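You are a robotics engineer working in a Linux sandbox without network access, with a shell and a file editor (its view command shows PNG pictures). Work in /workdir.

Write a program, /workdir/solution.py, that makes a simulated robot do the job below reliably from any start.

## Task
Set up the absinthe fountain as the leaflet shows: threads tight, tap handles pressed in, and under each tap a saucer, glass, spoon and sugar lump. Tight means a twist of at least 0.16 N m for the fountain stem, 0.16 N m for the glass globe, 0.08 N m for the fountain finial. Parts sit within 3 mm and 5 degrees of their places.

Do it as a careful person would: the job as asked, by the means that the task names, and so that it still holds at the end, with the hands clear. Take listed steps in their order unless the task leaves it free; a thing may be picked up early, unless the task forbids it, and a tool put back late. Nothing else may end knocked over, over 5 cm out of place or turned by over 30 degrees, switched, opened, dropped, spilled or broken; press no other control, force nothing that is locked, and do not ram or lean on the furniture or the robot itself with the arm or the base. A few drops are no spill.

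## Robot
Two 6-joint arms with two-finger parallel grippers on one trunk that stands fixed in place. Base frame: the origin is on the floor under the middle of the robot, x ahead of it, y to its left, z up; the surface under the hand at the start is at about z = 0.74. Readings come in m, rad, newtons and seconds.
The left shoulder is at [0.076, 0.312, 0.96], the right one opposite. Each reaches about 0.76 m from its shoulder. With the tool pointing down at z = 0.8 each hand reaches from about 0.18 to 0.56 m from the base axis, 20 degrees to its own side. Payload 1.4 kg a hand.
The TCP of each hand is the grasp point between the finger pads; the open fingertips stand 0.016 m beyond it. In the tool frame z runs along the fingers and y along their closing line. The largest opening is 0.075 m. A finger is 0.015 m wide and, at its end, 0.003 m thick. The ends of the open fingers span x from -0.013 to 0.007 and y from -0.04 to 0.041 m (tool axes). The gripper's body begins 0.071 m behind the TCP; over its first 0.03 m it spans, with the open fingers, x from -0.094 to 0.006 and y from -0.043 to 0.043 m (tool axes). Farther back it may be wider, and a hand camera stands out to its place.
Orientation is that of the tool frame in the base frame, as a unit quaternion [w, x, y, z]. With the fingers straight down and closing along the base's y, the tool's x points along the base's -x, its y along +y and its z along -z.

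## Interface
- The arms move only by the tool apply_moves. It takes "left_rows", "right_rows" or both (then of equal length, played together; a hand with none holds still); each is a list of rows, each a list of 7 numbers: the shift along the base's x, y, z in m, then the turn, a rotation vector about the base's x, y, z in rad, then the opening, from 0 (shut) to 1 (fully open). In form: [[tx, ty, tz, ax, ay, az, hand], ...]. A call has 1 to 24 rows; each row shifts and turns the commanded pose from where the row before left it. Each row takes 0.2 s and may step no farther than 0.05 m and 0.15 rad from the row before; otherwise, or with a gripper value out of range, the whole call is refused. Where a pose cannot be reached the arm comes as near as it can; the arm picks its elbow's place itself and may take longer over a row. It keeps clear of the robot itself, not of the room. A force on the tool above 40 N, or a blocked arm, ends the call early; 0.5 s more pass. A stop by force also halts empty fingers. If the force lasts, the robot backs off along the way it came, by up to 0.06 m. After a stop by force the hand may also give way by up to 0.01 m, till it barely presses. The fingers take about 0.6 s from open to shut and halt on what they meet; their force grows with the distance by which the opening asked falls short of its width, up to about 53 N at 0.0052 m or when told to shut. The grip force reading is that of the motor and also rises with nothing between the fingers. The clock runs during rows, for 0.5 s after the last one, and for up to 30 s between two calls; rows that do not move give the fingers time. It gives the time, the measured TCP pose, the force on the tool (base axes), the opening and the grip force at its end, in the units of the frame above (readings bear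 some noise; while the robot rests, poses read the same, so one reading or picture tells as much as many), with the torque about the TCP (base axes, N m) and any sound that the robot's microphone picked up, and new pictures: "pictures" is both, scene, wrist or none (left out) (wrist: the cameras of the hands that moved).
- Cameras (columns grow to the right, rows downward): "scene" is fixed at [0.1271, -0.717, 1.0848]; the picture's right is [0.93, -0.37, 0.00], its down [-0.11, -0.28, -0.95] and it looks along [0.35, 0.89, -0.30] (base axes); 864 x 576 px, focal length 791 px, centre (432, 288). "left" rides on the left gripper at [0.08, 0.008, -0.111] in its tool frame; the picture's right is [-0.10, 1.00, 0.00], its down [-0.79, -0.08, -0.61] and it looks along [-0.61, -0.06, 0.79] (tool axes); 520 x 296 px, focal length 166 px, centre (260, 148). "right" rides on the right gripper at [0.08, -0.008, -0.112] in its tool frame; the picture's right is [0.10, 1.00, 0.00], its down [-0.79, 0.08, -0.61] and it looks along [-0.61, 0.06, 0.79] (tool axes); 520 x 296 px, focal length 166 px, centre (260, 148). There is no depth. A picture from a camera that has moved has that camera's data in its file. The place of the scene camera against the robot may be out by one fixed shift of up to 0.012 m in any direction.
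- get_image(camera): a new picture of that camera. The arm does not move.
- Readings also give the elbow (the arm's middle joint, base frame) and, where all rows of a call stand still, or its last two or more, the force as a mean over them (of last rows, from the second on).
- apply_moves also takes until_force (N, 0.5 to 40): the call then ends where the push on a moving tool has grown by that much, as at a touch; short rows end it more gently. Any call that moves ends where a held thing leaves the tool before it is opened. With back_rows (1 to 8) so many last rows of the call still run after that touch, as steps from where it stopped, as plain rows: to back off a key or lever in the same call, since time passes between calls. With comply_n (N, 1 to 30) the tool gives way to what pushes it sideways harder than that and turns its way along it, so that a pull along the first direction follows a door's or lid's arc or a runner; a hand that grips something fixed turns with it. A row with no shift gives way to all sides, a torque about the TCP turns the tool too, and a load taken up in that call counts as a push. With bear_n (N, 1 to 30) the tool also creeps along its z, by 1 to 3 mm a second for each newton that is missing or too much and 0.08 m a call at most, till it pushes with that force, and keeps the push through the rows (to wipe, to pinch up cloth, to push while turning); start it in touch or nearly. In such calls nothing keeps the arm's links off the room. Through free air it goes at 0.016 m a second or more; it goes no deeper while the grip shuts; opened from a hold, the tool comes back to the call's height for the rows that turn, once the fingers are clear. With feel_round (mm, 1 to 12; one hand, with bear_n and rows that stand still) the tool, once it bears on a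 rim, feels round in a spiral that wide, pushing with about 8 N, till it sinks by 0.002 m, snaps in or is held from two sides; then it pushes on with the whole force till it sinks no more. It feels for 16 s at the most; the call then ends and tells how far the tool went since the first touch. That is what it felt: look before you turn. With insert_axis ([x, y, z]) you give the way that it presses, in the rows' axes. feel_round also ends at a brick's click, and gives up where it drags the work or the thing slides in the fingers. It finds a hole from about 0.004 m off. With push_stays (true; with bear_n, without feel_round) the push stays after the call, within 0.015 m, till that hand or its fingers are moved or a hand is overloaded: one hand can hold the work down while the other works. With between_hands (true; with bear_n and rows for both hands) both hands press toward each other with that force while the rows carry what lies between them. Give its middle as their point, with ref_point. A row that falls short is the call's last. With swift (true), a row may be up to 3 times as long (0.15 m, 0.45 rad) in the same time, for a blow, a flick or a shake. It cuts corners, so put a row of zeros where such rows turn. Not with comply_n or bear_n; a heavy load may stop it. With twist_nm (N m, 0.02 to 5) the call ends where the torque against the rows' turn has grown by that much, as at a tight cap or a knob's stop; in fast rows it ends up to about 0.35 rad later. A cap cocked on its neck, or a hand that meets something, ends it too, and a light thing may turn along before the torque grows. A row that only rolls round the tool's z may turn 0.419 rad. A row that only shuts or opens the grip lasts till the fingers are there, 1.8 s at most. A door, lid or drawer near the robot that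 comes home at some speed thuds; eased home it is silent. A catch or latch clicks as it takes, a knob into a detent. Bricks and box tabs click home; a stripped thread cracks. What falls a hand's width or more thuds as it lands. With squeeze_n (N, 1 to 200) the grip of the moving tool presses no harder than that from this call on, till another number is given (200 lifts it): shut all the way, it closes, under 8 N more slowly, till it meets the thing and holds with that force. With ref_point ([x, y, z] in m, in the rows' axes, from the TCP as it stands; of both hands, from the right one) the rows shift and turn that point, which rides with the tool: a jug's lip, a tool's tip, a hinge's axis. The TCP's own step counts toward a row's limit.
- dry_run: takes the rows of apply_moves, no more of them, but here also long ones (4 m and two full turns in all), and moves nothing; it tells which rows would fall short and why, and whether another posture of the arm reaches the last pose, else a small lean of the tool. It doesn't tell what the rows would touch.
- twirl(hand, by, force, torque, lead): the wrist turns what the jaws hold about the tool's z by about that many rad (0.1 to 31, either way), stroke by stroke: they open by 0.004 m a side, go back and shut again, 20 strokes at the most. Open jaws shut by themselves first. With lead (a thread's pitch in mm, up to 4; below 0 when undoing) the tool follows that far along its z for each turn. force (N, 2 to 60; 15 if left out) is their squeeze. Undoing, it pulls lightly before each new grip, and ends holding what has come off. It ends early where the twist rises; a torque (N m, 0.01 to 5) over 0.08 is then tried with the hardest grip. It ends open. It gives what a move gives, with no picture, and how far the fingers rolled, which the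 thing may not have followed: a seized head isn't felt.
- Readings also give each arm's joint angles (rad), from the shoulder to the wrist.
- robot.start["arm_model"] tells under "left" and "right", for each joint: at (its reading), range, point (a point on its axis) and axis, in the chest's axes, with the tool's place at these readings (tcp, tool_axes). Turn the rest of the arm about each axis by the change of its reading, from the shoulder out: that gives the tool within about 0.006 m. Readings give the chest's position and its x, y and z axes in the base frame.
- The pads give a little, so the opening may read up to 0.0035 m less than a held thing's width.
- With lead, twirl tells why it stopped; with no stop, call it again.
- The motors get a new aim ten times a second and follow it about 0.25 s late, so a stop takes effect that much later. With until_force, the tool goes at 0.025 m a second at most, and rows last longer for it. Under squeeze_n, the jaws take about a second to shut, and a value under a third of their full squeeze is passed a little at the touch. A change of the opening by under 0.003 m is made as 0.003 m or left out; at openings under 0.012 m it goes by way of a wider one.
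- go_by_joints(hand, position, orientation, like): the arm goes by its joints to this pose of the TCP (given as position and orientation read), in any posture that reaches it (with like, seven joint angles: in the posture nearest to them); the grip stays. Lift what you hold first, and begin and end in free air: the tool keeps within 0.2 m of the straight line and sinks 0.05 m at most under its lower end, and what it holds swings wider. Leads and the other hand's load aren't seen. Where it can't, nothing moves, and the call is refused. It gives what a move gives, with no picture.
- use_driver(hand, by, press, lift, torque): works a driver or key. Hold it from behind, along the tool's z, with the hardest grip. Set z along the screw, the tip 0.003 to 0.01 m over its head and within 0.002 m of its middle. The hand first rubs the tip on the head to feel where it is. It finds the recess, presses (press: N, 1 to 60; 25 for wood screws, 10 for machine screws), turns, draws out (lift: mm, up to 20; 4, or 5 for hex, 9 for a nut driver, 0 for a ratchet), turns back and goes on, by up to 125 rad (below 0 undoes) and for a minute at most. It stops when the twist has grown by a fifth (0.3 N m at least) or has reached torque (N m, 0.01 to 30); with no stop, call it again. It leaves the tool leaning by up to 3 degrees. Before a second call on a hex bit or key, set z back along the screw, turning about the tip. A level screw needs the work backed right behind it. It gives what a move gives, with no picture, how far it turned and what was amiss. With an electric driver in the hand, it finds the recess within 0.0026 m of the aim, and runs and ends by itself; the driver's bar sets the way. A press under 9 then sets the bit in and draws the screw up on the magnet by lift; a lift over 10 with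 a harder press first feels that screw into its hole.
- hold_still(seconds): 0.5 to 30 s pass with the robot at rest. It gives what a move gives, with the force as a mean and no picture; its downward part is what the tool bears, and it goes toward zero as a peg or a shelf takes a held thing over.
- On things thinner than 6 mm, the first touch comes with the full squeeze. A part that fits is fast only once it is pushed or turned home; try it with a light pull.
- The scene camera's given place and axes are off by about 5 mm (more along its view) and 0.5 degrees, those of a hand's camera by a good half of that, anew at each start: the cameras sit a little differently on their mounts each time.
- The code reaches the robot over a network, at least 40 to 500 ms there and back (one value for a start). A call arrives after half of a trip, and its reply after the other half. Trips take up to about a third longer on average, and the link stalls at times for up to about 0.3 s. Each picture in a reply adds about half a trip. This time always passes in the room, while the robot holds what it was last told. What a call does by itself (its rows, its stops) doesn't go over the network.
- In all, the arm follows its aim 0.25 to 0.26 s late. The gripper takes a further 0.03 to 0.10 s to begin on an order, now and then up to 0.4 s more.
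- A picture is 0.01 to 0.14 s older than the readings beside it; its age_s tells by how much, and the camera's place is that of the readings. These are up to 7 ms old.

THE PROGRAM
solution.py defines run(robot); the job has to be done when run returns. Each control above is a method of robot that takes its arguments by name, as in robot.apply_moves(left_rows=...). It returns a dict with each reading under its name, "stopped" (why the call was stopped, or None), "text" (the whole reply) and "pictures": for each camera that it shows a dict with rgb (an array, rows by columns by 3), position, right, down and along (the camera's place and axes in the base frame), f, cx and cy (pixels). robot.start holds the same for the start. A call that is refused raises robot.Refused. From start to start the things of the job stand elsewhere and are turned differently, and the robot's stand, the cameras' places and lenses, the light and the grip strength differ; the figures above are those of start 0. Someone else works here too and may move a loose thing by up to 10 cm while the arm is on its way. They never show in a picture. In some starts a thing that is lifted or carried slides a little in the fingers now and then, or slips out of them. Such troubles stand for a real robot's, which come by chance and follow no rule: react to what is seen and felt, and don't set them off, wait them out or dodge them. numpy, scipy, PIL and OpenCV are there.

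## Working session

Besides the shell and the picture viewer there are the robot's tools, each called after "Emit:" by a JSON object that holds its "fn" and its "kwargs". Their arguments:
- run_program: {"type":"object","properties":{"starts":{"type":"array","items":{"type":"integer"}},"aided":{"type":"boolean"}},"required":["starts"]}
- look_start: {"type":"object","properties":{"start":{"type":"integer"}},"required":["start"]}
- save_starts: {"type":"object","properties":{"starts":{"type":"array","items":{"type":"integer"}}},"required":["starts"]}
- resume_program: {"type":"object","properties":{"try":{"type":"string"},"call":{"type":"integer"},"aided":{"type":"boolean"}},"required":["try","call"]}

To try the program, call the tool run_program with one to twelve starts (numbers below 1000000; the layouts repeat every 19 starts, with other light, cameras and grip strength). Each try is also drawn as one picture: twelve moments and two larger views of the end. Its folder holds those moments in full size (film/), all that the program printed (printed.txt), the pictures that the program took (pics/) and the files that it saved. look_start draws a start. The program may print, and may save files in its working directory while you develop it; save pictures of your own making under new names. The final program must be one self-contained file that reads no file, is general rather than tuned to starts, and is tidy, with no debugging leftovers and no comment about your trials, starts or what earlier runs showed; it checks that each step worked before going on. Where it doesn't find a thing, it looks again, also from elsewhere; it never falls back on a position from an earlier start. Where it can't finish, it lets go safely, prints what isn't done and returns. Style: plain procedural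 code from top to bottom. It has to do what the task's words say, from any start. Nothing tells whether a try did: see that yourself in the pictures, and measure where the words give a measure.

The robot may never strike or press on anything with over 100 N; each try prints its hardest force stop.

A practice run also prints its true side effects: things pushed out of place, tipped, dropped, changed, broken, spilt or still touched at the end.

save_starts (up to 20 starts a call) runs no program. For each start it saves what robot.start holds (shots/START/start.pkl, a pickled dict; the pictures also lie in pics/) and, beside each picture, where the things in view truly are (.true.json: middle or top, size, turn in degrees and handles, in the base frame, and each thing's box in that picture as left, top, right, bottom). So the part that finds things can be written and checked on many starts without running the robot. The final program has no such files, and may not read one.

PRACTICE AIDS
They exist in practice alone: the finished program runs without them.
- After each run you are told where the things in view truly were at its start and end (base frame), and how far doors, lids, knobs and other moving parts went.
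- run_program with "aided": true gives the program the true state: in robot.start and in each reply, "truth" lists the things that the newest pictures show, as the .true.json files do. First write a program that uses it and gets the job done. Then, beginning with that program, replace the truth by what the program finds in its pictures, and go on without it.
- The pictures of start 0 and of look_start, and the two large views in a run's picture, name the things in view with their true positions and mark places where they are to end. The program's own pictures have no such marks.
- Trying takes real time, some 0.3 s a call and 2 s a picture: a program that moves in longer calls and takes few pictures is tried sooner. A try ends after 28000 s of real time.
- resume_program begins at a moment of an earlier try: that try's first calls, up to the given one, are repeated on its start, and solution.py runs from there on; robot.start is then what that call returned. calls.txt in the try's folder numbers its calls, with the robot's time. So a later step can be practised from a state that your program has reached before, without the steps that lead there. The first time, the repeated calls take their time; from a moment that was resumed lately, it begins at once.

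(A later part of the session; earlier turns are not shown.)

```bash
cd /workdir; tail -12 runs/048_start47/log.txt | cut -c1-250; ls -la --time-style=full-iso runs/048_start47/.link runs/048_start47/pics | tail -20; cat t/h.py
```

```text
  164 checkpoint stock call 94 cpu 69
  164 ===== stem left c9.6 at [ 0.   0.  48.7] w22/29 p30/45 to [346.7 478.7 763.4] stop
  200   [0] place stem d[-2.6 -0.9 -0.5] r[-0.7 -0.4 -2. ] sup [30] [196]
  203   [1] place stem d[-0.2 -1.1 -0.2] r[0.2 0.1 0.2] sup [29 28] [179 232]
  208   [2] place stem d[0.5 -0.2 -0.4] r[0.1 0. 0.2] sup [27 29 28] [179 226 219]
  216   shut, expected 22.3 F[1.1 1.3 0.4] M[-0.07, 0.04, -0.03] gap 19.4 grip 51
  222   [3] hold stem d[-0.4 0.2 -0.3] r[0. 0.1 0. ] sup [9] [143]
  222   [4] hold again stem d[0.4 1.5 0.1] r[0.6 -0.5 0.6] sup [29] [121]
  246   [5] hold stem d[-0.5 0.3 -0.9] r[0.1 1.4 0.2] sup [7 9] [ 79 118]
  246   [6] hold again stem d[-0.2 0.9 0.1] r[0.7 -0.7 0.4] sup [50 71] [140  86]
  246 TROUBLE the stem moved in the fingers
  258 ===== aside stem [ 258.7 -184.1  832. ] 0.3
-rw-r--r-- 1 agent agent    197 1970-01-01 00:00:00.000000000 +0000 106_right.json
-rw-r--r-- 1 agent agent 196051 1970-01-01 00:00:00.000000000 +0000 106_right.png
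-rw-r--r-- 1 agent agent    199 1970-01-01 00:00:00.000000000 +0000 109_right.json
-rw-r--r-- 1 agent agent 187058 1970-01-01 00:00:00.000000000 +0000 109_right.png
-rw-r--r-- 1 agent agent    199 1970-01-01 00:00:00.000000000 +0000 113_right.json
-rw-r--r-- 1 agent agent 185442 1970-01-01 00:00:00.000000000 +0000 113_right.png
-rw-r--r-- 1 agent agent    198 1970-01-01 00:00:00.000000000 +0000 116_right.json
-rw-r--r-- 1 agent agent 197872 1970-01-01 00:00:00.000000000 +0000 116_right.png
-rw-r--r-- 1 agent agent    200 1970-01-01 00:00:00.000000000 +0000 122_left.json
-rw-r--r-- 1 agent agent 231510 1970-01-01 00:00:00.000000000 +0000 122_left.png
-rw-r--r-- 1 agent agent    199 1970-01-01 00:00:00.000000000 +0000 125_left.json
-rw-r--r-- 1 agent agent 222203 1970-01-01 00:00:00.000000000 +0000 125_left.png
-rw-r--r-- 1 agent agent    199 1970-01-01 00:00:00.000000000 +0000 128_left.json
-rw-r--r-- 1 agent agent 217320 1970-01-01 00:00:00.000000000 +0000 128_left.png
-rw-r--r-- 1 agent agent    197 1970-01-01 00:00:00.000000000 +0000 138_left.json
-rw-r--r-- 1 agent agent 223592 1970-01-01 00:00:00.000000000 +0000 138_left.png
-rw-r--r-- 1 agent agent    200 1970-01-01 00:00:00.000000000 +0000 146_right.json
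-rw-r--r-- 1 agent agent 181116 1970-01-01 00:00:00.000000000 +0000 146_right.png
-rw-r--r-- 1 agent agent    202 1970-01-01 00:00:00.000000000 +0000 147_left.json
-rw-r--r-- 1 agent agent 234175 1970-01-01 00:00:00.000000000 +0000 147_left.png
import pickle,time,traceback
np.set_printoptions(precision=1,suppress=True,linewidth=220)
START=int(os.getcwd().split('start')[-1].split('_')[0]) if 'start' in os.getcwd() else 0
LOGF=open('log.txt','a');CALLS=[];COUNT=[0];KEPT=[]
def log(*a): print('%5.0f'%S.now['clock'],*a,file=LOGF,flush=True)
class Counted:
    def __init__(s,r): s.r=r;s.start=r.start;s.Refused=r.Refused
    def __getattr__(s,n):
        def f(**k):
            out=getattr(s.r,n)(**k);COUNT[0]+=1;remember(out)
            CALLS.append((COUNT[0],n,k,{a:b for a,b in out.items() if a not in('pictures','arm_model','text')},{h:S.aim[h].copy() for h in HANDS}))
            extra=[l for l in out['text'].split('\n') if l and not l.startswith(('left_','right_','clock','chest','left joints allow','right joints allow','stops so far','head pan'))]
            if extra and n!='get_image': log('   #%d'%COUNT[0],n,' | '.join(extra)[:260])
            return out
        return f
def load_state(point):
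    d=pickle.load(open(point,'rb'));things=d.pop('things');held=d.pop('held');COUNT[0]=d.pop('count');d.pop('last');S.__dict__.update(d);S.things={}
    for n,t in things.items(): add_thing(n,SURROUNDINGS if n=='room' else SHAPES[t['kind']],t['pose']).__dict__.update(t)
    for t in S.things.values(): t.parent=S.things.get(t.parent)
    S.held={h:S.things.get(n) for h,n in held.items()}
def restore(robot,point=None):
    begin(Counted(robot))
    if point:
        load_state(point);return
    d=pickle.load(open(f'/workdir/runs/{"006" if START<12 else "008"}_start{START}/survey.pkl','rb'))
    S.offset,S.flex,S.mount=d['offset'],d['flex'],d['mount'];S.things={}
    S.table,P=pickle.load(open(f'/workdir/t/found{START}.pkl','rb'))
    for n,p in P.items(): add_thing(n,SHAPES[n.rstrip(' 12')],p)
    add_thing('room',SURROUNDINGS,S.table)
    pl=S.things['plinth']
    if pl.pose[1,0]>0: pl.pose=pl.pose@at(turn=(0,0,180))
def things_state():
    return {n:{k:(v.name if k=='parent' and v else v) for k,v in t.__dict__.items() if k not in('shape','onward')} for n,t in S.things.items() if n=='room' or t.kind in SHAPES}
def checkpoint(name):
    d={k:v for k,v in S.__dict__.items() if k not in('robot','now','views','fields','grips','things','held','pairs','taken')}
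    d['things']=things_state();d['held']={h:t and t.name for h,t in S.held.items()};d['count']=COUNT[0];d['last']=S.now if 'pictures' not in S.now else {k:v for k,v in S.now.items() if k!='pictures'}
    name+='_%d'%COUNT[0]*os.path.exists(f'cp_{name}.pkl');pickle.dump(d,open(f'cp_{name}.pkl','wb'));log('checkpoint',name,'call',COUNT[0],'cpu %.0f'%time.process_time())
SHOTS=[]
def shot(v,items,X,r,label='',skip=()):
    z=unit(X-v.pose[:3,3]);x=unit(np.cross(z,EZ));T=pose(np.stack([x,np.cross(z,x),z],1),X);xs=np.linspace(-r,r,320);ys=xs[30:290];eye=v.pose[:3,3]
    u=np.float32(project(v,carry(T,np.stack([*np.meshgrid(xs,ys),np.zeros((len(ys),len(xs)))],-1)))[0]);im=cv2.remap(v.rgb,u[...,0],u[...,1],cv2.INTER_CUBIC)
    for form,place in items:
        e=edges_in(v,form,place,screens_before(v,carry(place,form.centre),form.size,skip),most=150);d=e.points-eye;L=carry(inv(T),eye+d*(((X-eye)@z)/(d@z))[:,None])
        for a,b,_ in L: cv2.circle(im,(int((a-xs[0])/(xs[1]-xs[0])*16),int((b-ys[0])/(xs[1]-xs[0])*16)),11,(0,255,0),-1,cv2.LINE_AA,4)
    os.makedirs('ov',exist_ok=True);cv2.putText(im,'%d %s'%(len(SHOTS),label),(3,14),0,.45,(255,255,0),1);cv2.imwrite('ov/%03d.jpg'%len(SHOTS),im[...,::-1]);SHOTS.append(label)
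def note(what,thing,r,views):
    k=len(SHOTS);os.makedirs('fits',exist_ok=True)
    for v,f in list(zip(views,r.frames))[-2 if what in('align','inspect') else -1:]: shot(v,[(r.form,f@r.place)],carry(f@r.place,r.form.centre),r.form.size*1.15+.006,what+' '+thing.name,r.skip)
    for v in views:
        if not hasattr(v,'saved'): v.saved=len(KEPT);KEPT.append(1);pickle.dump({a:(cv2.imencode('.png',b)[1] if a in('rgb','mask') else b) for a,b in v.__dict__.items()},open('fits/v%03d.pkl'%v.saved,'wb'))
    pickle.dump(dict(what=what,name=thing.name,start=r.start,place=r.place,prior=r.prior,hand=r.hand,views=[v.saved for v in views],things=things_state(),table=S.table),open('fits/f%03d.pkl'%k,'wb'))
    log('  [%d]'%k,what,thing.name,dpose(r.start,r.place),'sup',(r.each*100).astype(int),r.counts.astype(int))
def dpose(A,B):
    return ('d%s r%s'%((B[:3,3]-A[:3,3])*1000,np.degrees(rotvec(B[:3,:3]@A[:3,:3].T)))).replace('  ',' ').replace('[ ','[')
def felt(hand):
    return 'F%s M%s gap %.1f grip %.0f'%(np.array(S.now.get(hand+'_mean force',S.now[hand+'_force'])),S.now[hand+'_moment'],gap(hand)*1000,S.now[hand+'_grip_force'])
def told(m):
    p=lambda w:np.degrees(np.arcsin(-(w.place@m.grip.frame)[2,2]))
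    return '%s c%.1f at %s w%.0f/%.0f p%.0f/%.0f to %s'%(m.hand,m.cost,m.grip.contact*1000,m.grip.width*1000,m.grip.opening*1000,p(m.start),p(m.end),m.end.place[:3,3]*1000)
whole=run;WATCH=[]
def watch():
    r=S.robot.get_image(camera='scene');p=dict(r['pictures']['scene']);p['rgb']=cv2.imencode('.jpg',np.asarray(p['rgb'],np.uint8),[cv2.IMWRITE_JPEG_QUALITY,95])[1];os.makedirs('watch',exist_ok=True)
    pickle.dump(dict(picture=p,truth=r.get('truth'),clock=S.now['clock'],q={h:joints(h) for h in HANDS},gaps={h:gap(h) for h in HANDS},table=S.table,things={n:{k:v for k,v in t.items() if k not in('planned','grip')} for n,t in things_state().items()}),open('watch/%03d.pkl'%len(WATCH),'wb'));WATCH.append(1)
def run(robot):
    try: main(robot)
    except Exception: log(traceback.format_exc());print(traceback.format_exc()[-150:])
    log('end cpu %.0f'%time.process_time());pickle.dump(CALLS,open('calls.pkl','wb'))
def truth_now():
    S.now=r=S.robot.apply_moves(left_rows=[[0,0,0,0,0,0,min(1,S.gap['left']/MAX_GAP)]],right_rows=[[0,0,0,0,0,0,min(1,S.gap['right']/MAX_GAP)]],pictures='both');return r.get('truth',[])
def tr(*names):
    r=S.robot.apply_moves(left_rows=[[0,0,0,0,0,0,S.gap['left']/MAX_GAP]],pictures='scene');S.now=r
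    return ' '.join('%s %s %s/%s'%(t['name'].split()[-1],np.rint(np.array(t['centre'])*1000).astype(int),t.get('yaw'),t.get('tilt')) for t in r.get('truth',[]) if t['name'].split()[-1] in names)
_relocate=relocate;LOST=[0,14]
def relocate(thing):
    LOST[0]+=1
    if time.process_time()>1000 or LOST[0]>LOST[1]: raise RuntimeError('cpu')
    _relocate(thing)
TRUE={}
def remember(out):
    for t in out.get('truth') or []:
        k=t['name'].split()[-1];L=TRUE.setdefault(k,[]);c=np.array(t['centre'])
        L[:]=[u for u in L if k in('saucer','glass','spoon','lump','handle') and norm(np.array(u['centre'])-c)>.011]+[t]
def true_of(thing):
    L=TRUE.get({'sugar':'lump','crowned lid':'lid'}.get(thing.kind,thing.kind),[])
    if not L or 'plinth' not in TRUE: return None,None
    shift=np.array(TRUE['plinth'][0]['centre'])-middle(S.things['plinth']);t=min(L,key=lambda t:norm(np.array(t['centre'])-shift-middle(thing)));c=np.array(t['centre'][:2])
    if thing.kind=='spoon': y=rad(t['yaw']);u=np.array([np.cos(y),np.sin(y)]);c=c+.0319*u*np.sign(u[0])
    return c,t
_check_seat=check_seat
def check_seat(thing,*a):
    parent=thing.parent
    try: return _check_seat(thing,*a)
    finally:
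        c,t=true_of(thing);p,_=true_of(parent)
        if c is not None and p is not None:
            o,pl=true_of(S.things['plinth']);y=rad(pl['yaw']);ax=np.array([np.cos(y),np.sin(y)]);ax*=-np.sign(ax[1]);n=thing.name[-1]
            nom=o+ax*({'handle':.086}.get(thing.kind,.118))*{'1':1,'2':-1}.get(n,0)
            log('  TRUE',thing.name,'par',(c-(nom if thing.kind in('saucer','handle') else p))*1000,'nom',(c-nom)*1000,'z %.0f yaw %.0f tilt %s'%((t['centre'][2]-pl['centre'][2])*1000,(t.get('yaw',0)-pl['yaw']+45)%90-45,t.get('tilt')))
```

```bash
cd /workdir; cat src/head.py src/arm.py
```

```text
"""Sets up the absinthe fountain with two arms, guided by the hand cameras."""
from itertools import product
from types import SimpleNamespace as Bag

import cv2
import numpy as np
from scipy import linalg, ndimage, sparse
from scipy.spatial import ConvexHull
from scipy.spatial.transform import Rotation

cv2.setNumThreads(1)
rad = np.radians
norm = np.linalg.norm
rng = np.random.default_rng(0)
STIFFNESS = np.array([80.0, 80.0, 80.0, 10.0, 10.0, 10.0])
STICTION = np.array([2.5, 3.5, 3.5, 3.5, 3.0, 2.5]) * 1e-3
LINK_MASSES = [(1, 1.47, (0, 0, 0.132)), (2, 0.98, (0.12, 0, 0.054)), (3, 0.47, (0.06, 0, 0)),
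               (4, 0.4, (0, 0, 0)), (5, 0.7, (-0.035, 0, -0.09))]
LEAST_BEND = 0.36
MAX_GAP = 0.075
MAX_LAG = 0.075
MAX_LIFT_LAG = 0.088
MAX_BRIEF_LAG = 0.183

S = Bag(robot=None, now=None, table=None, taken=None, aim={}, gap={}, sag={}, held={}, offset={}, flex={}, mount={}, things={}, fields={}, grips={},
        adrift=set(), doubted=set(), failures=[])


class Trouble(Exception):
    """A step did not go as planned and has to be tried again."""


class Impasse(Exception):
    """A step cannot be done."""


MISHAPS = (Trouble, ValueError, TypeError, AttributeError, LookupError, ArithmeticError)


def jacobian(hand, q, point=None):
    """Turn (first three rows) and shift of a point riding on the tool, for each joint."""
    frames, s = links(hand, q), SIDE[hand]
    point = frames[5][..., :3, 3] if point is None else point
    axes = np.stack([k * f[..., :3, i] for f, i, k in zip(frames, (2, 1, 1, 1, 2, 2), (-s, 1, 1, 1, s, -s))], -2)
    origins = np.stack([frames[k][..., :3, 3] for k in (0, 1, 2, 3, 4, 4)], -2)
    return np.swapaxes(np.concatenate([axes, np.cross(axes, point[..., None, :] - origins)], -1), -1, -2)


def own_torque(hand, q):
    frames, torque = links(hand, q), np.zeros(np.shape(q))
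    for k, mass, centre in LINK_MASSES:
        torque[..., :k + 1] -= 9.81 * mass * jacobian(hand, q, carry(frames[k], np.array(centre, float)))[..., 5, :k + 1]
    return torque


def weight_torque(hand, q, form, places):
    return -9.81 * form.mass * jacobian(hand, q, carry(places, form.weight_at))[..., 5, :]


def load_torque(hand, q):
    held = S.held[hand]
    return weight_torque(hand, q, held.shape, fk(hand, q) @ held.in_hand) if held else np.zeros(np.shape(q))


def told_joints(hand, q, torque):
    """The joint command at which the true angles are q, under outside torques."""
    return q - S.offset[hand] - S.flex[hand] * (own_torque(hand, q - S.offset[hand]) + torque) - torque / STIFFNESS


def read_joints(hand):
    q = np.array(S.now[hand + "_joint angles"])[JOINTS]
    J = jacobian(hand, q)[3:]
    return q + J.T @ np.linalg.solve(J @ J.T + 0.05 * np.eye(3), S.now[hand + "_position"] - fk(hand, q)[:3, 3])


def borne_torque(hand):
    """The torques that bend an arm now: its own weight, and what holds the joints off their command."""
    q = read_joints(hand)
    return own_torque(hand, q) + STIFFNESS * (q - aimed(hand))


def joints(hand):
    return read_joints(hand) + S.offset[hand] + S.flex[hand] * borne_torque(hand)


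def tool(hand):
    return fk(hand, joints(hand))


def gap(hand):
    return S.now[hand + "_finger_gap"]


def call(name, **arguments):
    try:
        S.now = getattr(S.robot, name)(**arguments)
    except S.robot.Refused as refusal:
        raise Trouble(f"the robot refused a call ({refusal})")


def motor_aim(hand, q, push=0.0, point=None):
    """The joint command that holds the true joint angles q against the load, and pushes down at a point."""
    return told_joints(hand, q, load_torque(hand, q) + push * jacobian(hand, q, point)[..., 5, :]) + S.sag[hand]


def most_push(hand, q, push, point, lag=MAX_LAG):
    """As much of a downward push as an arm can give before it counts as blocked, or its command would meet the trunk."""
    pushes, q = push * np.linspace(0, 1, 21), np.atleast_2d(q)
    aims = motor_aim(hand, q, pushes[:, None, None], point)
    lags = norm(fk(hand, aims)[..., :3, 3] - fk(hand, q)[:, :3, 3], axis=-1).max(1)
    room = trunk_room(hand, arm_balls(hand, aims[:, -1], gap(hand)))
    return pushes[((lags < lag) | (lags == lags.min())) & (room >= min(0.008, room[lags.argmin()]))][-1]


def rows_to(hand, aims, gaps):
    """Rows that lead to joint commands, rounded as the robot rounds them, and the commanded pose after them."""
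    T, rows = S.aim[hand], []
    aims = aims + np.maximum(LEAST_BEND - aims[:, 2:3], 0) * (0, -0.5, 1, -0.5, 0, 0)
    for goal, opening in zip(fk(hand, np.clip(aims, Q_LOW + 0.02, Q_HIGH - 0.02)), np.broadcast_to(gaps, len(aims))):
        shift, turn = np.round([goal[:3, 3] - T[:3, 3], rotvec(goal[:3, :3] @ T[:3, :3].T)], 4)
        rows.append([*shift, *turn, np.clip(opening / MAX_GAP, 0, 1)])
        T = pose(rot(turn) @ T[:3, :3], T[:3, 3] + shift)
    return np.array(rows).tolist(), T


def let_go(thing):
    thing.pose, thing.since = tool(thing.hand) @ thing.in_hand, S.now["clock"]
    S.held[thing.hand] = thing.hand = None


def lose(thing, why):
    """Gives a thing up for lost; if it was held, the fingers open and draw back from whatever may still stand between them."""
    thing.lost, hand = True, thing.hand
    if hand:
        let_go(thing)
        get_clear(hand, thing.grip.opening + 0.01)
        thing.pose = shifted(thing.pose, -height_over_table(thing) * up())
    raise Trouble(f"the {thing.name} {why}")


def send(hand, aims, gaps=None, **options):
    """Plays a list of joint commands, one for each row; tells why it stopped early, if it did."""
    gaps = S.gap[hand] if gaps is None else np.asarray(gaps, float)
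    rows, T = rows_to(hand, np.atleast_2d(aims), gaps)
    call("apply_moves", **{hand + "_rows": rows}, pictures="none", **options)
    S.aim[hand], S.gap[hand] = T, float(np.ravel(gaps)[-1])
    stopped, held = S.now["stopped"] or "fell short" * ("short" in S.now["text"]), S.held[hand]
    if stopped:
        q, hanging = read_joints(hand), np.clip(-S.now[hand + "_force"][2] / (9.81 * held.shape.mass), 0, 1) if held else 0
        S.aim[hand], S.sag[hand] = fk(hand, q - hanging * load_torque(hand, q) / STIFFNESS), np.zeros(6)
        S.adrift.add(hand)
    if S.taken and S.taken.kind == "handle" and S.now["text"].rfind("snap") != S.now["text"].rfind("pop"):
        S.taken.fast = S.now["text"].rfind("snap") > S.now["text"].rfind("pop")
    if held and ("left the tool" in stopped or gap(hand) < min(0.4 * held.grip.width, 0.004)):
        lose(held, "slipped out of the fingers")
    return stopped


def find_aim(hand):
    """A stop resets an arm's command; in free air that command can be told from where the arm hangs."""
    if hand in S.adrift and norm(held_back(hand, np.zeros(3))) > 0.006:
        q = read_joints(hand)
        log("  aim found", held_back(hand, np.zeros(3)) * 1000)  # dev
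        S.aim[hand] = fk(hand, q - load_torque(hand, q) / STIFFNESS)


def held_back(hand, point):
    """How far a point on the tool is kept from where the command and the load would put it."""
    q = read_joints(hand)
    return jacobian(hand, q, carry(fk(hand, q), point))[3:] @ (aimed(hand) + load_torque(hand, q) / STIFFNESS - q)


def aimed(hand):
    return ik(hand, S.aim[hand])[0]


def follow(hand, path, speed=1.0, push=0.0, point=None):
    """Moves through true joint angles, easing in and out; speed 1 is about 0.17 m a second."""
    path = np.concatenate([aimed(hand)[None], motor_aim(hand, np.atleast_2d(path), push and most_push(hand, path, push, point), point)])
    fine = np.concatenate([np.linspace(a, b, 12, endpoint=False) for a, b in zip(path, path[1:])] + [path[-1:]])
    T = fk(hand, fine)
    turn = np.linalg.norm(rotvec(T[1:, :3, :3] @ np.swapaxes(T[:-1, :3, :3], 1, 2)), axis=1)
    cost = np.maximum(np.linalg.norm(np.diff(T[:, :3, 3], axis=0), axis=1) / 0.034, turn / 0.135)
    far = np.r_[0, np.cumsum(np.maximum(cost, np.abs(np.diff(fine, axis=0)).max(1) / 0.16) + 1e-9)] / speed
    legs = int(np.ceil(far[-1] / 21))
    for leg in range(legs):
        count = int(np.ceil(far[-1] / legs)) + 2
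        pace = np.minimum(1, np.minimum(np.arange(1, count + 1), np.arange(count, 0, -1)) / 2.5)
        at = (leg + np.cumsum(pace) / pace.sum()) * far[-1] / legs
        aims = np.stack([np.interp(at, far, fine[:, j]) for j in range(6)], 1)
        step = np.diff(np.r_[aimed(hand)[None], aims], axis=0)
        stopped = send(hand, aims + STICTION * np.tanh(np.cumsum(step[::-1], 0)[::-1] / 0.004) * (speed < 0.6))
        if stopped:
            return stopped
    return None


def nudge(hand, goal, point, step):
    """Adds a step to the joint command, and with it what a point that rides on the tool still lacks of its place at the goal."""
    q = joints(hand)
    here = carry(fk(hand, q), point)
    J = jacobian(hand, q, here)[3:]
    lack = carry(fk(hand, goal), point) - here - J @ step
    step = step + np.r_[np.linalg.solve(J[:, :3].T @ J[:, :3] + 0.002 * np.eye(3), 0.9 * J[:, :3].T @ lack), 0, 0, 0]
    send(hand, [aimed(hand) + step * min(1, 0.04 / (np.abs(step).max() + 1e-9))] * 2)


def settle(hand, goal, point=np.zeros(3), tolerance=0.0008, tries=7):
    """Brings a point that rides on the tool precisely to where it is at the goal's true joint angles; gives up if something is in the way."""
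    for turn in range(tries):
        q = joints(hand)
        miss, step = carry(fk(hand, goal), point) - carry(fk(hand, q), point), np.r_[0, 0, 0, (goal - q)[1:4].sum(), (goal - q)[4:]]
        step *= np.abs(step) > 0.012
        if norm(miss) < tolerance * (1 + turn / 10) and np.abs(step).max() < 0.025:
            break
        if held_back(hand, point) @ unit(miss) > 0.011:
            log("  settle blocked", miss * 1000, held_back(hand, point) * 1000, felt(hand))  # dev
            follow(hand, q, 0.25)
            return False
        nudge(hand, goal, point, step)
    S.sag[hand] = S.sag[hand] + aimed(hand) - motor_aim(hand, goal)
    return True
```

```bash
cd /workdir; sed -n 1,270p src/handle.py
```

```text
SQUEEZE = {"stem": 60, "bar": 40, "washer": 6, "globe": 60, "glass": 40, "sugar": 6}
TWIST_GRIP = {"stem": 1.4, "globe": 0.47, "finial": 1.0}


def joints_for(hand, T):
    q, reach = solve(hand, T)
    if np.min(reach) < -0.03:
        raise Trouble(f"a pose is out of the {hand} arm's reach")
    return q


def set_fingers(hand, opening, **options):
    send(hand, [aimed(hand)] * 3, opening, **options)


def withdraw(hand, opening, shifts):
    """Opens the fingers and draws them straight away."""
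    T = tool(hand)
    set_fingers(hand, opening)
    follow(hand, solve(hand, shifted(T, shifts))[0], 0.3)


def get_clear(hand, opening=0.0):
    """Draws an empty hand out of a tight place."""
    if not S.held[hand] and (opening or clearance(hand, joints(hand), partner=False)[0] < 0.006):
        find_aim(hand)
        opening = min(max(opening, gap(hand) + 0.008), MAX_GAP)
        way = way_out(hand, tool(hand), opening)
        withdraw(hand, opening, way.shifts if way else np.outer((0.02, 0.04), unit(0.3 * up() - tool(hand)[:3, 2])))


def give_up_grip(thing, hand, grip, way, why):
    """Backs away from a thing, which is then to be looked for anew and taken another way."""
    S.failures.append(thing.pose @ grip.frame)
    withdraw(hand, grip.opening, way.empty)
    lose(family(thing)[-1], why)


def reach_round(thing, hand, grip, way, from_afar=True):
    """Brings the open fingers round a thing, looking at it anew on the way there."""
    park(other(hand))
    thing.pose, S.gap[hand], views = way.place, grip.opening, []
    back = -(way.place @ grip.frame)[:3, 2]
    shifts = way.empty[-1] + np.array([0.05 * (back + up()), 0.07 * up(), 0.07 * back, 0.03 * (back + up())])
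    q, reach = solve(hand, shifted(way.place @ grip.frame, shifts))
    for shift in [*shifts[(reach > 0) & (clearance(hand, q) > 0.02) & from_afar][:1], way.empty[-1]]:
        travel(hand, joints_for(hand, shifted(thing.pose @ grip.frame, shift)))
        views.append(look(hand))
        check_neighbours(thing, views[-1:])
        check_place(thing, views)
        if norm(carry(thing.pose, grip.contact) - carry(way.place, grip.contact)) > 0.008 or difference(thing.shape, way.place, thing.pose)[1] > 0.12:
            raise Trouble(f"the {thing.name} lies otherwise than was thought")
    settle(hand, joints_for(hand, shifted(thing.pose @ grip.frame, way.empty[-1])), tolerance=0.0015)
    stopped = follow(hand, joints_for(hand, shifted(thing.pose @ grip.frame, np.r_[way.empty[::-1], [np.zeros(3)]])), 0.3)
    goal = joints_for(hand, thing.pose @ grip.frame)
    if stopped or not settle(hand, goal, tolerance=0.0015) and norm((tool(hand) - fk(hand, goal))[:3, 3]) > 0.004:
        give_up_grip(thing, hand, grip, way, "could not be reached")
    check_place(thing, views + [snap(hand)], 0.002)
    settle(hand, joints_for(hand, thing.pose @ grip.frame))


def has_hold(hand, width):
    return max(0.9 * width - 0.005, 0.4 * width) < gap(hand) < 1.1 * width + 0.004


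def grasp(thing, move):
    hand, grip = move.hand, move.grip
    reach_round(thing, hand, grip, move.start)
    if lies_flat(thing):
        follow(hand, joints_for(hand, thing.pose @ grip.frame), 0.25, 2.5)
    set_fingers(hand, 0, squeeze_n=SQUEEZE.get(thing.kind, 30))
    log("  shut, expected %.1f" % (grip.width * 1000), felt(hand))  # dev
    if not has_hold(hand, grip.width):
        give_up_grip(thing, hand, grip, move.start, "was not between the fingers")
    grip.width, thing.home = gap(hand), thing.pose if thing.home is None else thing.home
    thing.in_hand = inv(tool(hand)) @ thing.pose
    thing.in_hand[1, 3] -= carry(thing.in_hand, grip.contact)[1]
    thing.hand, thing.grip, thing.planned, S.held[hand], S.taken = hand, grip, move.end, thing, thing
    thing.parent, thing.done, thing.sought, thing.turned = None, False, False, 0.0


def pick(thing, move):
    grasp(thing, move)
    T = tool(move.hand)
    follow(move.hand, solve(move.hand, shifted(T, move.start.loaded))[0], 0.3)
    check_hold(thing, [look(move.hand)])
    if has_slid(thing, move.start):
        S.failures.append(T)


def over(thing, place, heights):
    """Joint angles that hold a thing at heights over a place."""
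    return joints_for(thing.hand, shifted(place, np.multiply.outer(heights, up())) @ inv(thing.in_hand))


def height_over(thing, place):
    return (world_pose(thing)[:3, 3] - place[:3, 3]) @ up()


def lower(thing, place, height, tolerance=0.0008):
    """Brings a held thing's foot straight up or down, and then precisely, to a height over a place; tells whether it met nothing."""
    follow(thing.hand, over(thing, place, np.linspace(height_over(thing, place), height, 5)[1:]), 0.25)
    return settle(thing.hand, over(thing, place, height), thing.in_hand[:3, 3], tolerance)


def lift_off(thing, way):
    """Lifts a thing that is still held near its place straight up to the top of its way down."""
    top = way.loaded[-1] @ up()
    rise = min(top + 0.004 - height_over(thing, way.place), top + 0.03)
    if thing.hand and rise > 0 and norm(horizontal(middle(thing) - way.origin)) < 0.1:
        follow(thing.hand, solve(thing.hand, shifted(tool(thing.hand), np.outer(np.linspace(0, rise, 8)[1:], up())))[0], 0.25)


def creep(thing, place, bottom):
    """Lowers a held thing in short, corrected steps till it is down at a height over a place or rests on something.

    It gives how far aside its foot was at the last free step.
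    """
    top = height_over(thing, place)
    heights = np.linspace(top, bottom - 0.003, max(int((top - bottom) / 0.0017), 0) + 4)
    goals, foot = over(thing, place, heights), world_pose(thing)[:3, 3] - place[:3, 3]
    for last, goal, height in zip(goals, goals[1:], heights[1:]):
        free = height_over(thing, place)
        nudge(thing.hand, goal, thing.in_hand[:3, 3], goal - last)
        if height_over(thing, place) < free - 0.001:
            foot = world_pose(thing)[:3, 3] - place[:3, 3]
        if not bottom < height_over(thing, place) < height + 0.0035 or norm(horizontal(held_back(thing.hand, thing.in_hand[:3, 3]))) > 0.011:
            break
    return horizontal(foot)


def touch_down(thing, place):
    """Feels at what height a held thing meets its place, and centres it there; gives the place at that height.

    The arm gives way at a slant as it hands over a weight, so a heavy thing is set down anew till it lands in the middle.
    """
    creep(thing, place, -0.003)
    log("  crept", (world_pose(thing)[:3, 3] - place[:3, 3]) * 1000, felt(thing.hand))  # dev
    place = shifted(place, min(height_over(thing, place), 0.003) * up())
    q, weight = over(thing, place, 0.0), 9.81 * thing.shape.mass * (thing.shape.mass > 0.1)
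    J = jacobian(thing.hand, q, place[:3, 3])[3:]
    slant = J / STIFFNESS @ J[2]
    lead = 0.0012 * horizontal(slant) / slant[2] * (weight > 0)
    for _ in range(4):
        lower(thing, shifted(place, lead), 0.0012, 0.0006)
        log("  centred", (world_pose(thing)[:3, 3] - place[:3, 3]) * 1000, felt(thing.hand))  # dev
        if weight:
            follow(thing.hand, q, 0.25, weight, carry(place, thing.shape.weight_at))
        miss = horizontal(world_pose(thing)[:3, 3] - place[:3, 3])
        log("  landed", miss * 1000)  # dev
        if norm(miss) < 0.001:
            break
        lead -= 0.6 * miss * (weight > 0)
    return place


def feel_in(thing, place, mouth):
    """Dabs a held thing on the likeliest spots round its place till it sinks past the mouth; gives the place as it was felt, or None."""
    spots = 0.0013 * rng.normal(size=(400, 2)) @ S.table[:3, :2].T
    odds, spot = np.ones(len(spots)), np.zeros(3)
    for _ in range(7):
        aside = spot + creep(thing, shifted(place, spot), mouth - 0.003)
        log("  dab", spot * 1000, aside * 1000, "h %.1f mouth %.1f" % (height_over(thing, place) * 1000, mouth * 1000), felt(thing.hand))  # dev
        if height_over(thing, place) < mouth - 0.0025:
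            return shifted(place, (spot + aside * (thing.grip.contact[2] < 0.06)) / 2)
        odds *= 0.15 + 0.85 * ramp(norm(spots - aside, axis=1), 0.0007, 0.0016)
        spot = spots[((norm(spots - spots[:, None], axis=2) < 0.001) @ odds).argmax()]
        lower(thing, shifted(place, spot), height_over(thing, place) + 0.003)
    return None


def slide_to(thing, place, height, push=0.0):
    """Moves a held thing straight down to a height over a place, if need be under a push; tells whether it got there."""
    if height_over(thing, place) > height + 0.002:
        q = over(thing, place, np.linspace(height_over(thing, place), height, 4)[1:])
        follow(thing.hand, q, 0.25, push, place[:3, 3])
        if push:
            follow(thing.hand, q[-1], 0.25)
        log("  at %.1f push %.1f" % (height * 1000, push), (world_pose(thing)[:3, 3] - place[:3, 3]) * 1000, felt(thing.hand))  # dev
    return height_over(thing, place) < height + 0.0035 + 0.1 * height


def insert(thing, place, mouth):
    """Takes a held thing from just over the mouth down to its place; gives that place as it was felt."""
    felt_place, guided = feel_in(thing, place, mouth), thing.grip.contact[2] < 0.06
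    for height in [*np.arange(mouth - 0.018, 0.004, -0.025), 0]:
        if felt_place is None:
            break
        down = slide_to(thing, felt_place, height)
        if guided:
            felt_place = shifted(felt_place, 0.7 * horizontal(world_pose(thing)[:3, 3] - felt_place[:3, 3]))
            down = down or slide_to(thing, felt_place, height, 1.5 + 9.81 * thing.shape.mass)
        if not down:
            felt_place = feel_in(thing, felt_place, height_over(thing, place))
    if felt_place is None:
        raise Trouble(f"the {thing.name} did not go in")
    return felt_place


def release(thing, place, way, drop=None):
    """Leaves a held thing at its place; unless it is to drop the last bit, the weight of a heavy one is handed over before the fingers open."""
    hand, q = thing.hand, over(thing, place, drop or 0.0)
    let_go(thing)
    if thing.shape.mass > 0.1 and drop:
        send(hand, [motor_aim(hand, q)] * 2, thing.grip.opening)
    elif thing.shape.mass > 0.1:
        follow(hand, q, 0.25)
        log("  handed", (carry(tool(hand), thing.in_hand[:3, 3]) - place[:3, 3]) * 1000, felt(hand))  # dev
    thing.pose = place
    withdraw(hand, thing.grip.opening, way.empty)


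def has_slid(thing, way, leeway=1.0):
    """Whether a held thing sits otherwise in the fingers than it did when its way was planned."""
    shift, turn = difference(thing.shape, way.in_hand, thing.in_hand)
    return shift > 0.008 * leeway or turn > 0.12 * leeway


def approach(thing, where):
    """How a held thing gets from here to a site, with a clear path to the top of its way down; or None."""
    park(other(thing.hand))
    way = landing(thing, where)
    if not way and norm(thing.planned.origin - where.origin) < 0.002 and not has_slid(thing, thing.planned, 0.5):
        way = thing.planned
    if way:
        way.path = plan_route(thing.hand, over(thing, way.place, way.loaded[-1] @ up()), 0.027)
    return way if way and way.path is not None else None


def check_carried(thing, way, views):
    check_hold(thing, views)
    if has_slid(thing, way):
        raise Trouble(f"the {thing.name} moved in the fingers")


def put_down(thing, way):
    hand = thing.hand
    go(hand, way.path, 0.8)
    send(hand, [aimed(hand)])
    views = side_views(thing, way, middle(thing), [], 1 if thing.shape.centre[2] > 0.05 else 0)
    check_carried(thing, way, views)
    check_neighbours(thing, views)
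    lower(thing, way.place, 0.0005, 0.0012)
    release(thing, way.place, way)
    thing.pose = shifted(thing.pose, ((way.origin - way.place[:3, 3]) @ up()) * up())
    check_place(thing, [look(hand)], 0.004)


def let_down(hand):
    """Lowers what a hand holds till it rests on something, and lets go of it there."""
    for _ in range(60):
        T = tool(hand)
        if not S.held[hand] or held_back(hand, np.zeros(3))[2] < -0.008:
            break
        send(hand, [motor_aim(hand, solve(hand, shifted(T, -depth * up()))[0]) for depth in (0.004, 0.008, 0.012)])
    if S.held[hand]:
        let_go(S.held[hand])
    get_clear(hand)


def post_helper(thing, way, point, skip, sight):
    """Brings the other hand's camera to where it sees a point across another line of sight; tells whether it could."""
    hand, helper = thing.hand, other(thing.hand)
    T = way.place @ inv(thing.in_hand)
    facing = solve(hand, shifted(T, np.array([np.zeros(3), way.empty[-1]])))[0]
    add_thing("seated", thing.shape, way.place)
    goal = viewpoint(helper, point, 0.35, [sight, -sight], [*skip, "seated"], facing=facing)
    del S.things["seated"]
    path = None if goal is None else plan_route(helper, goal, 0.02)
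    if path is not None:
```

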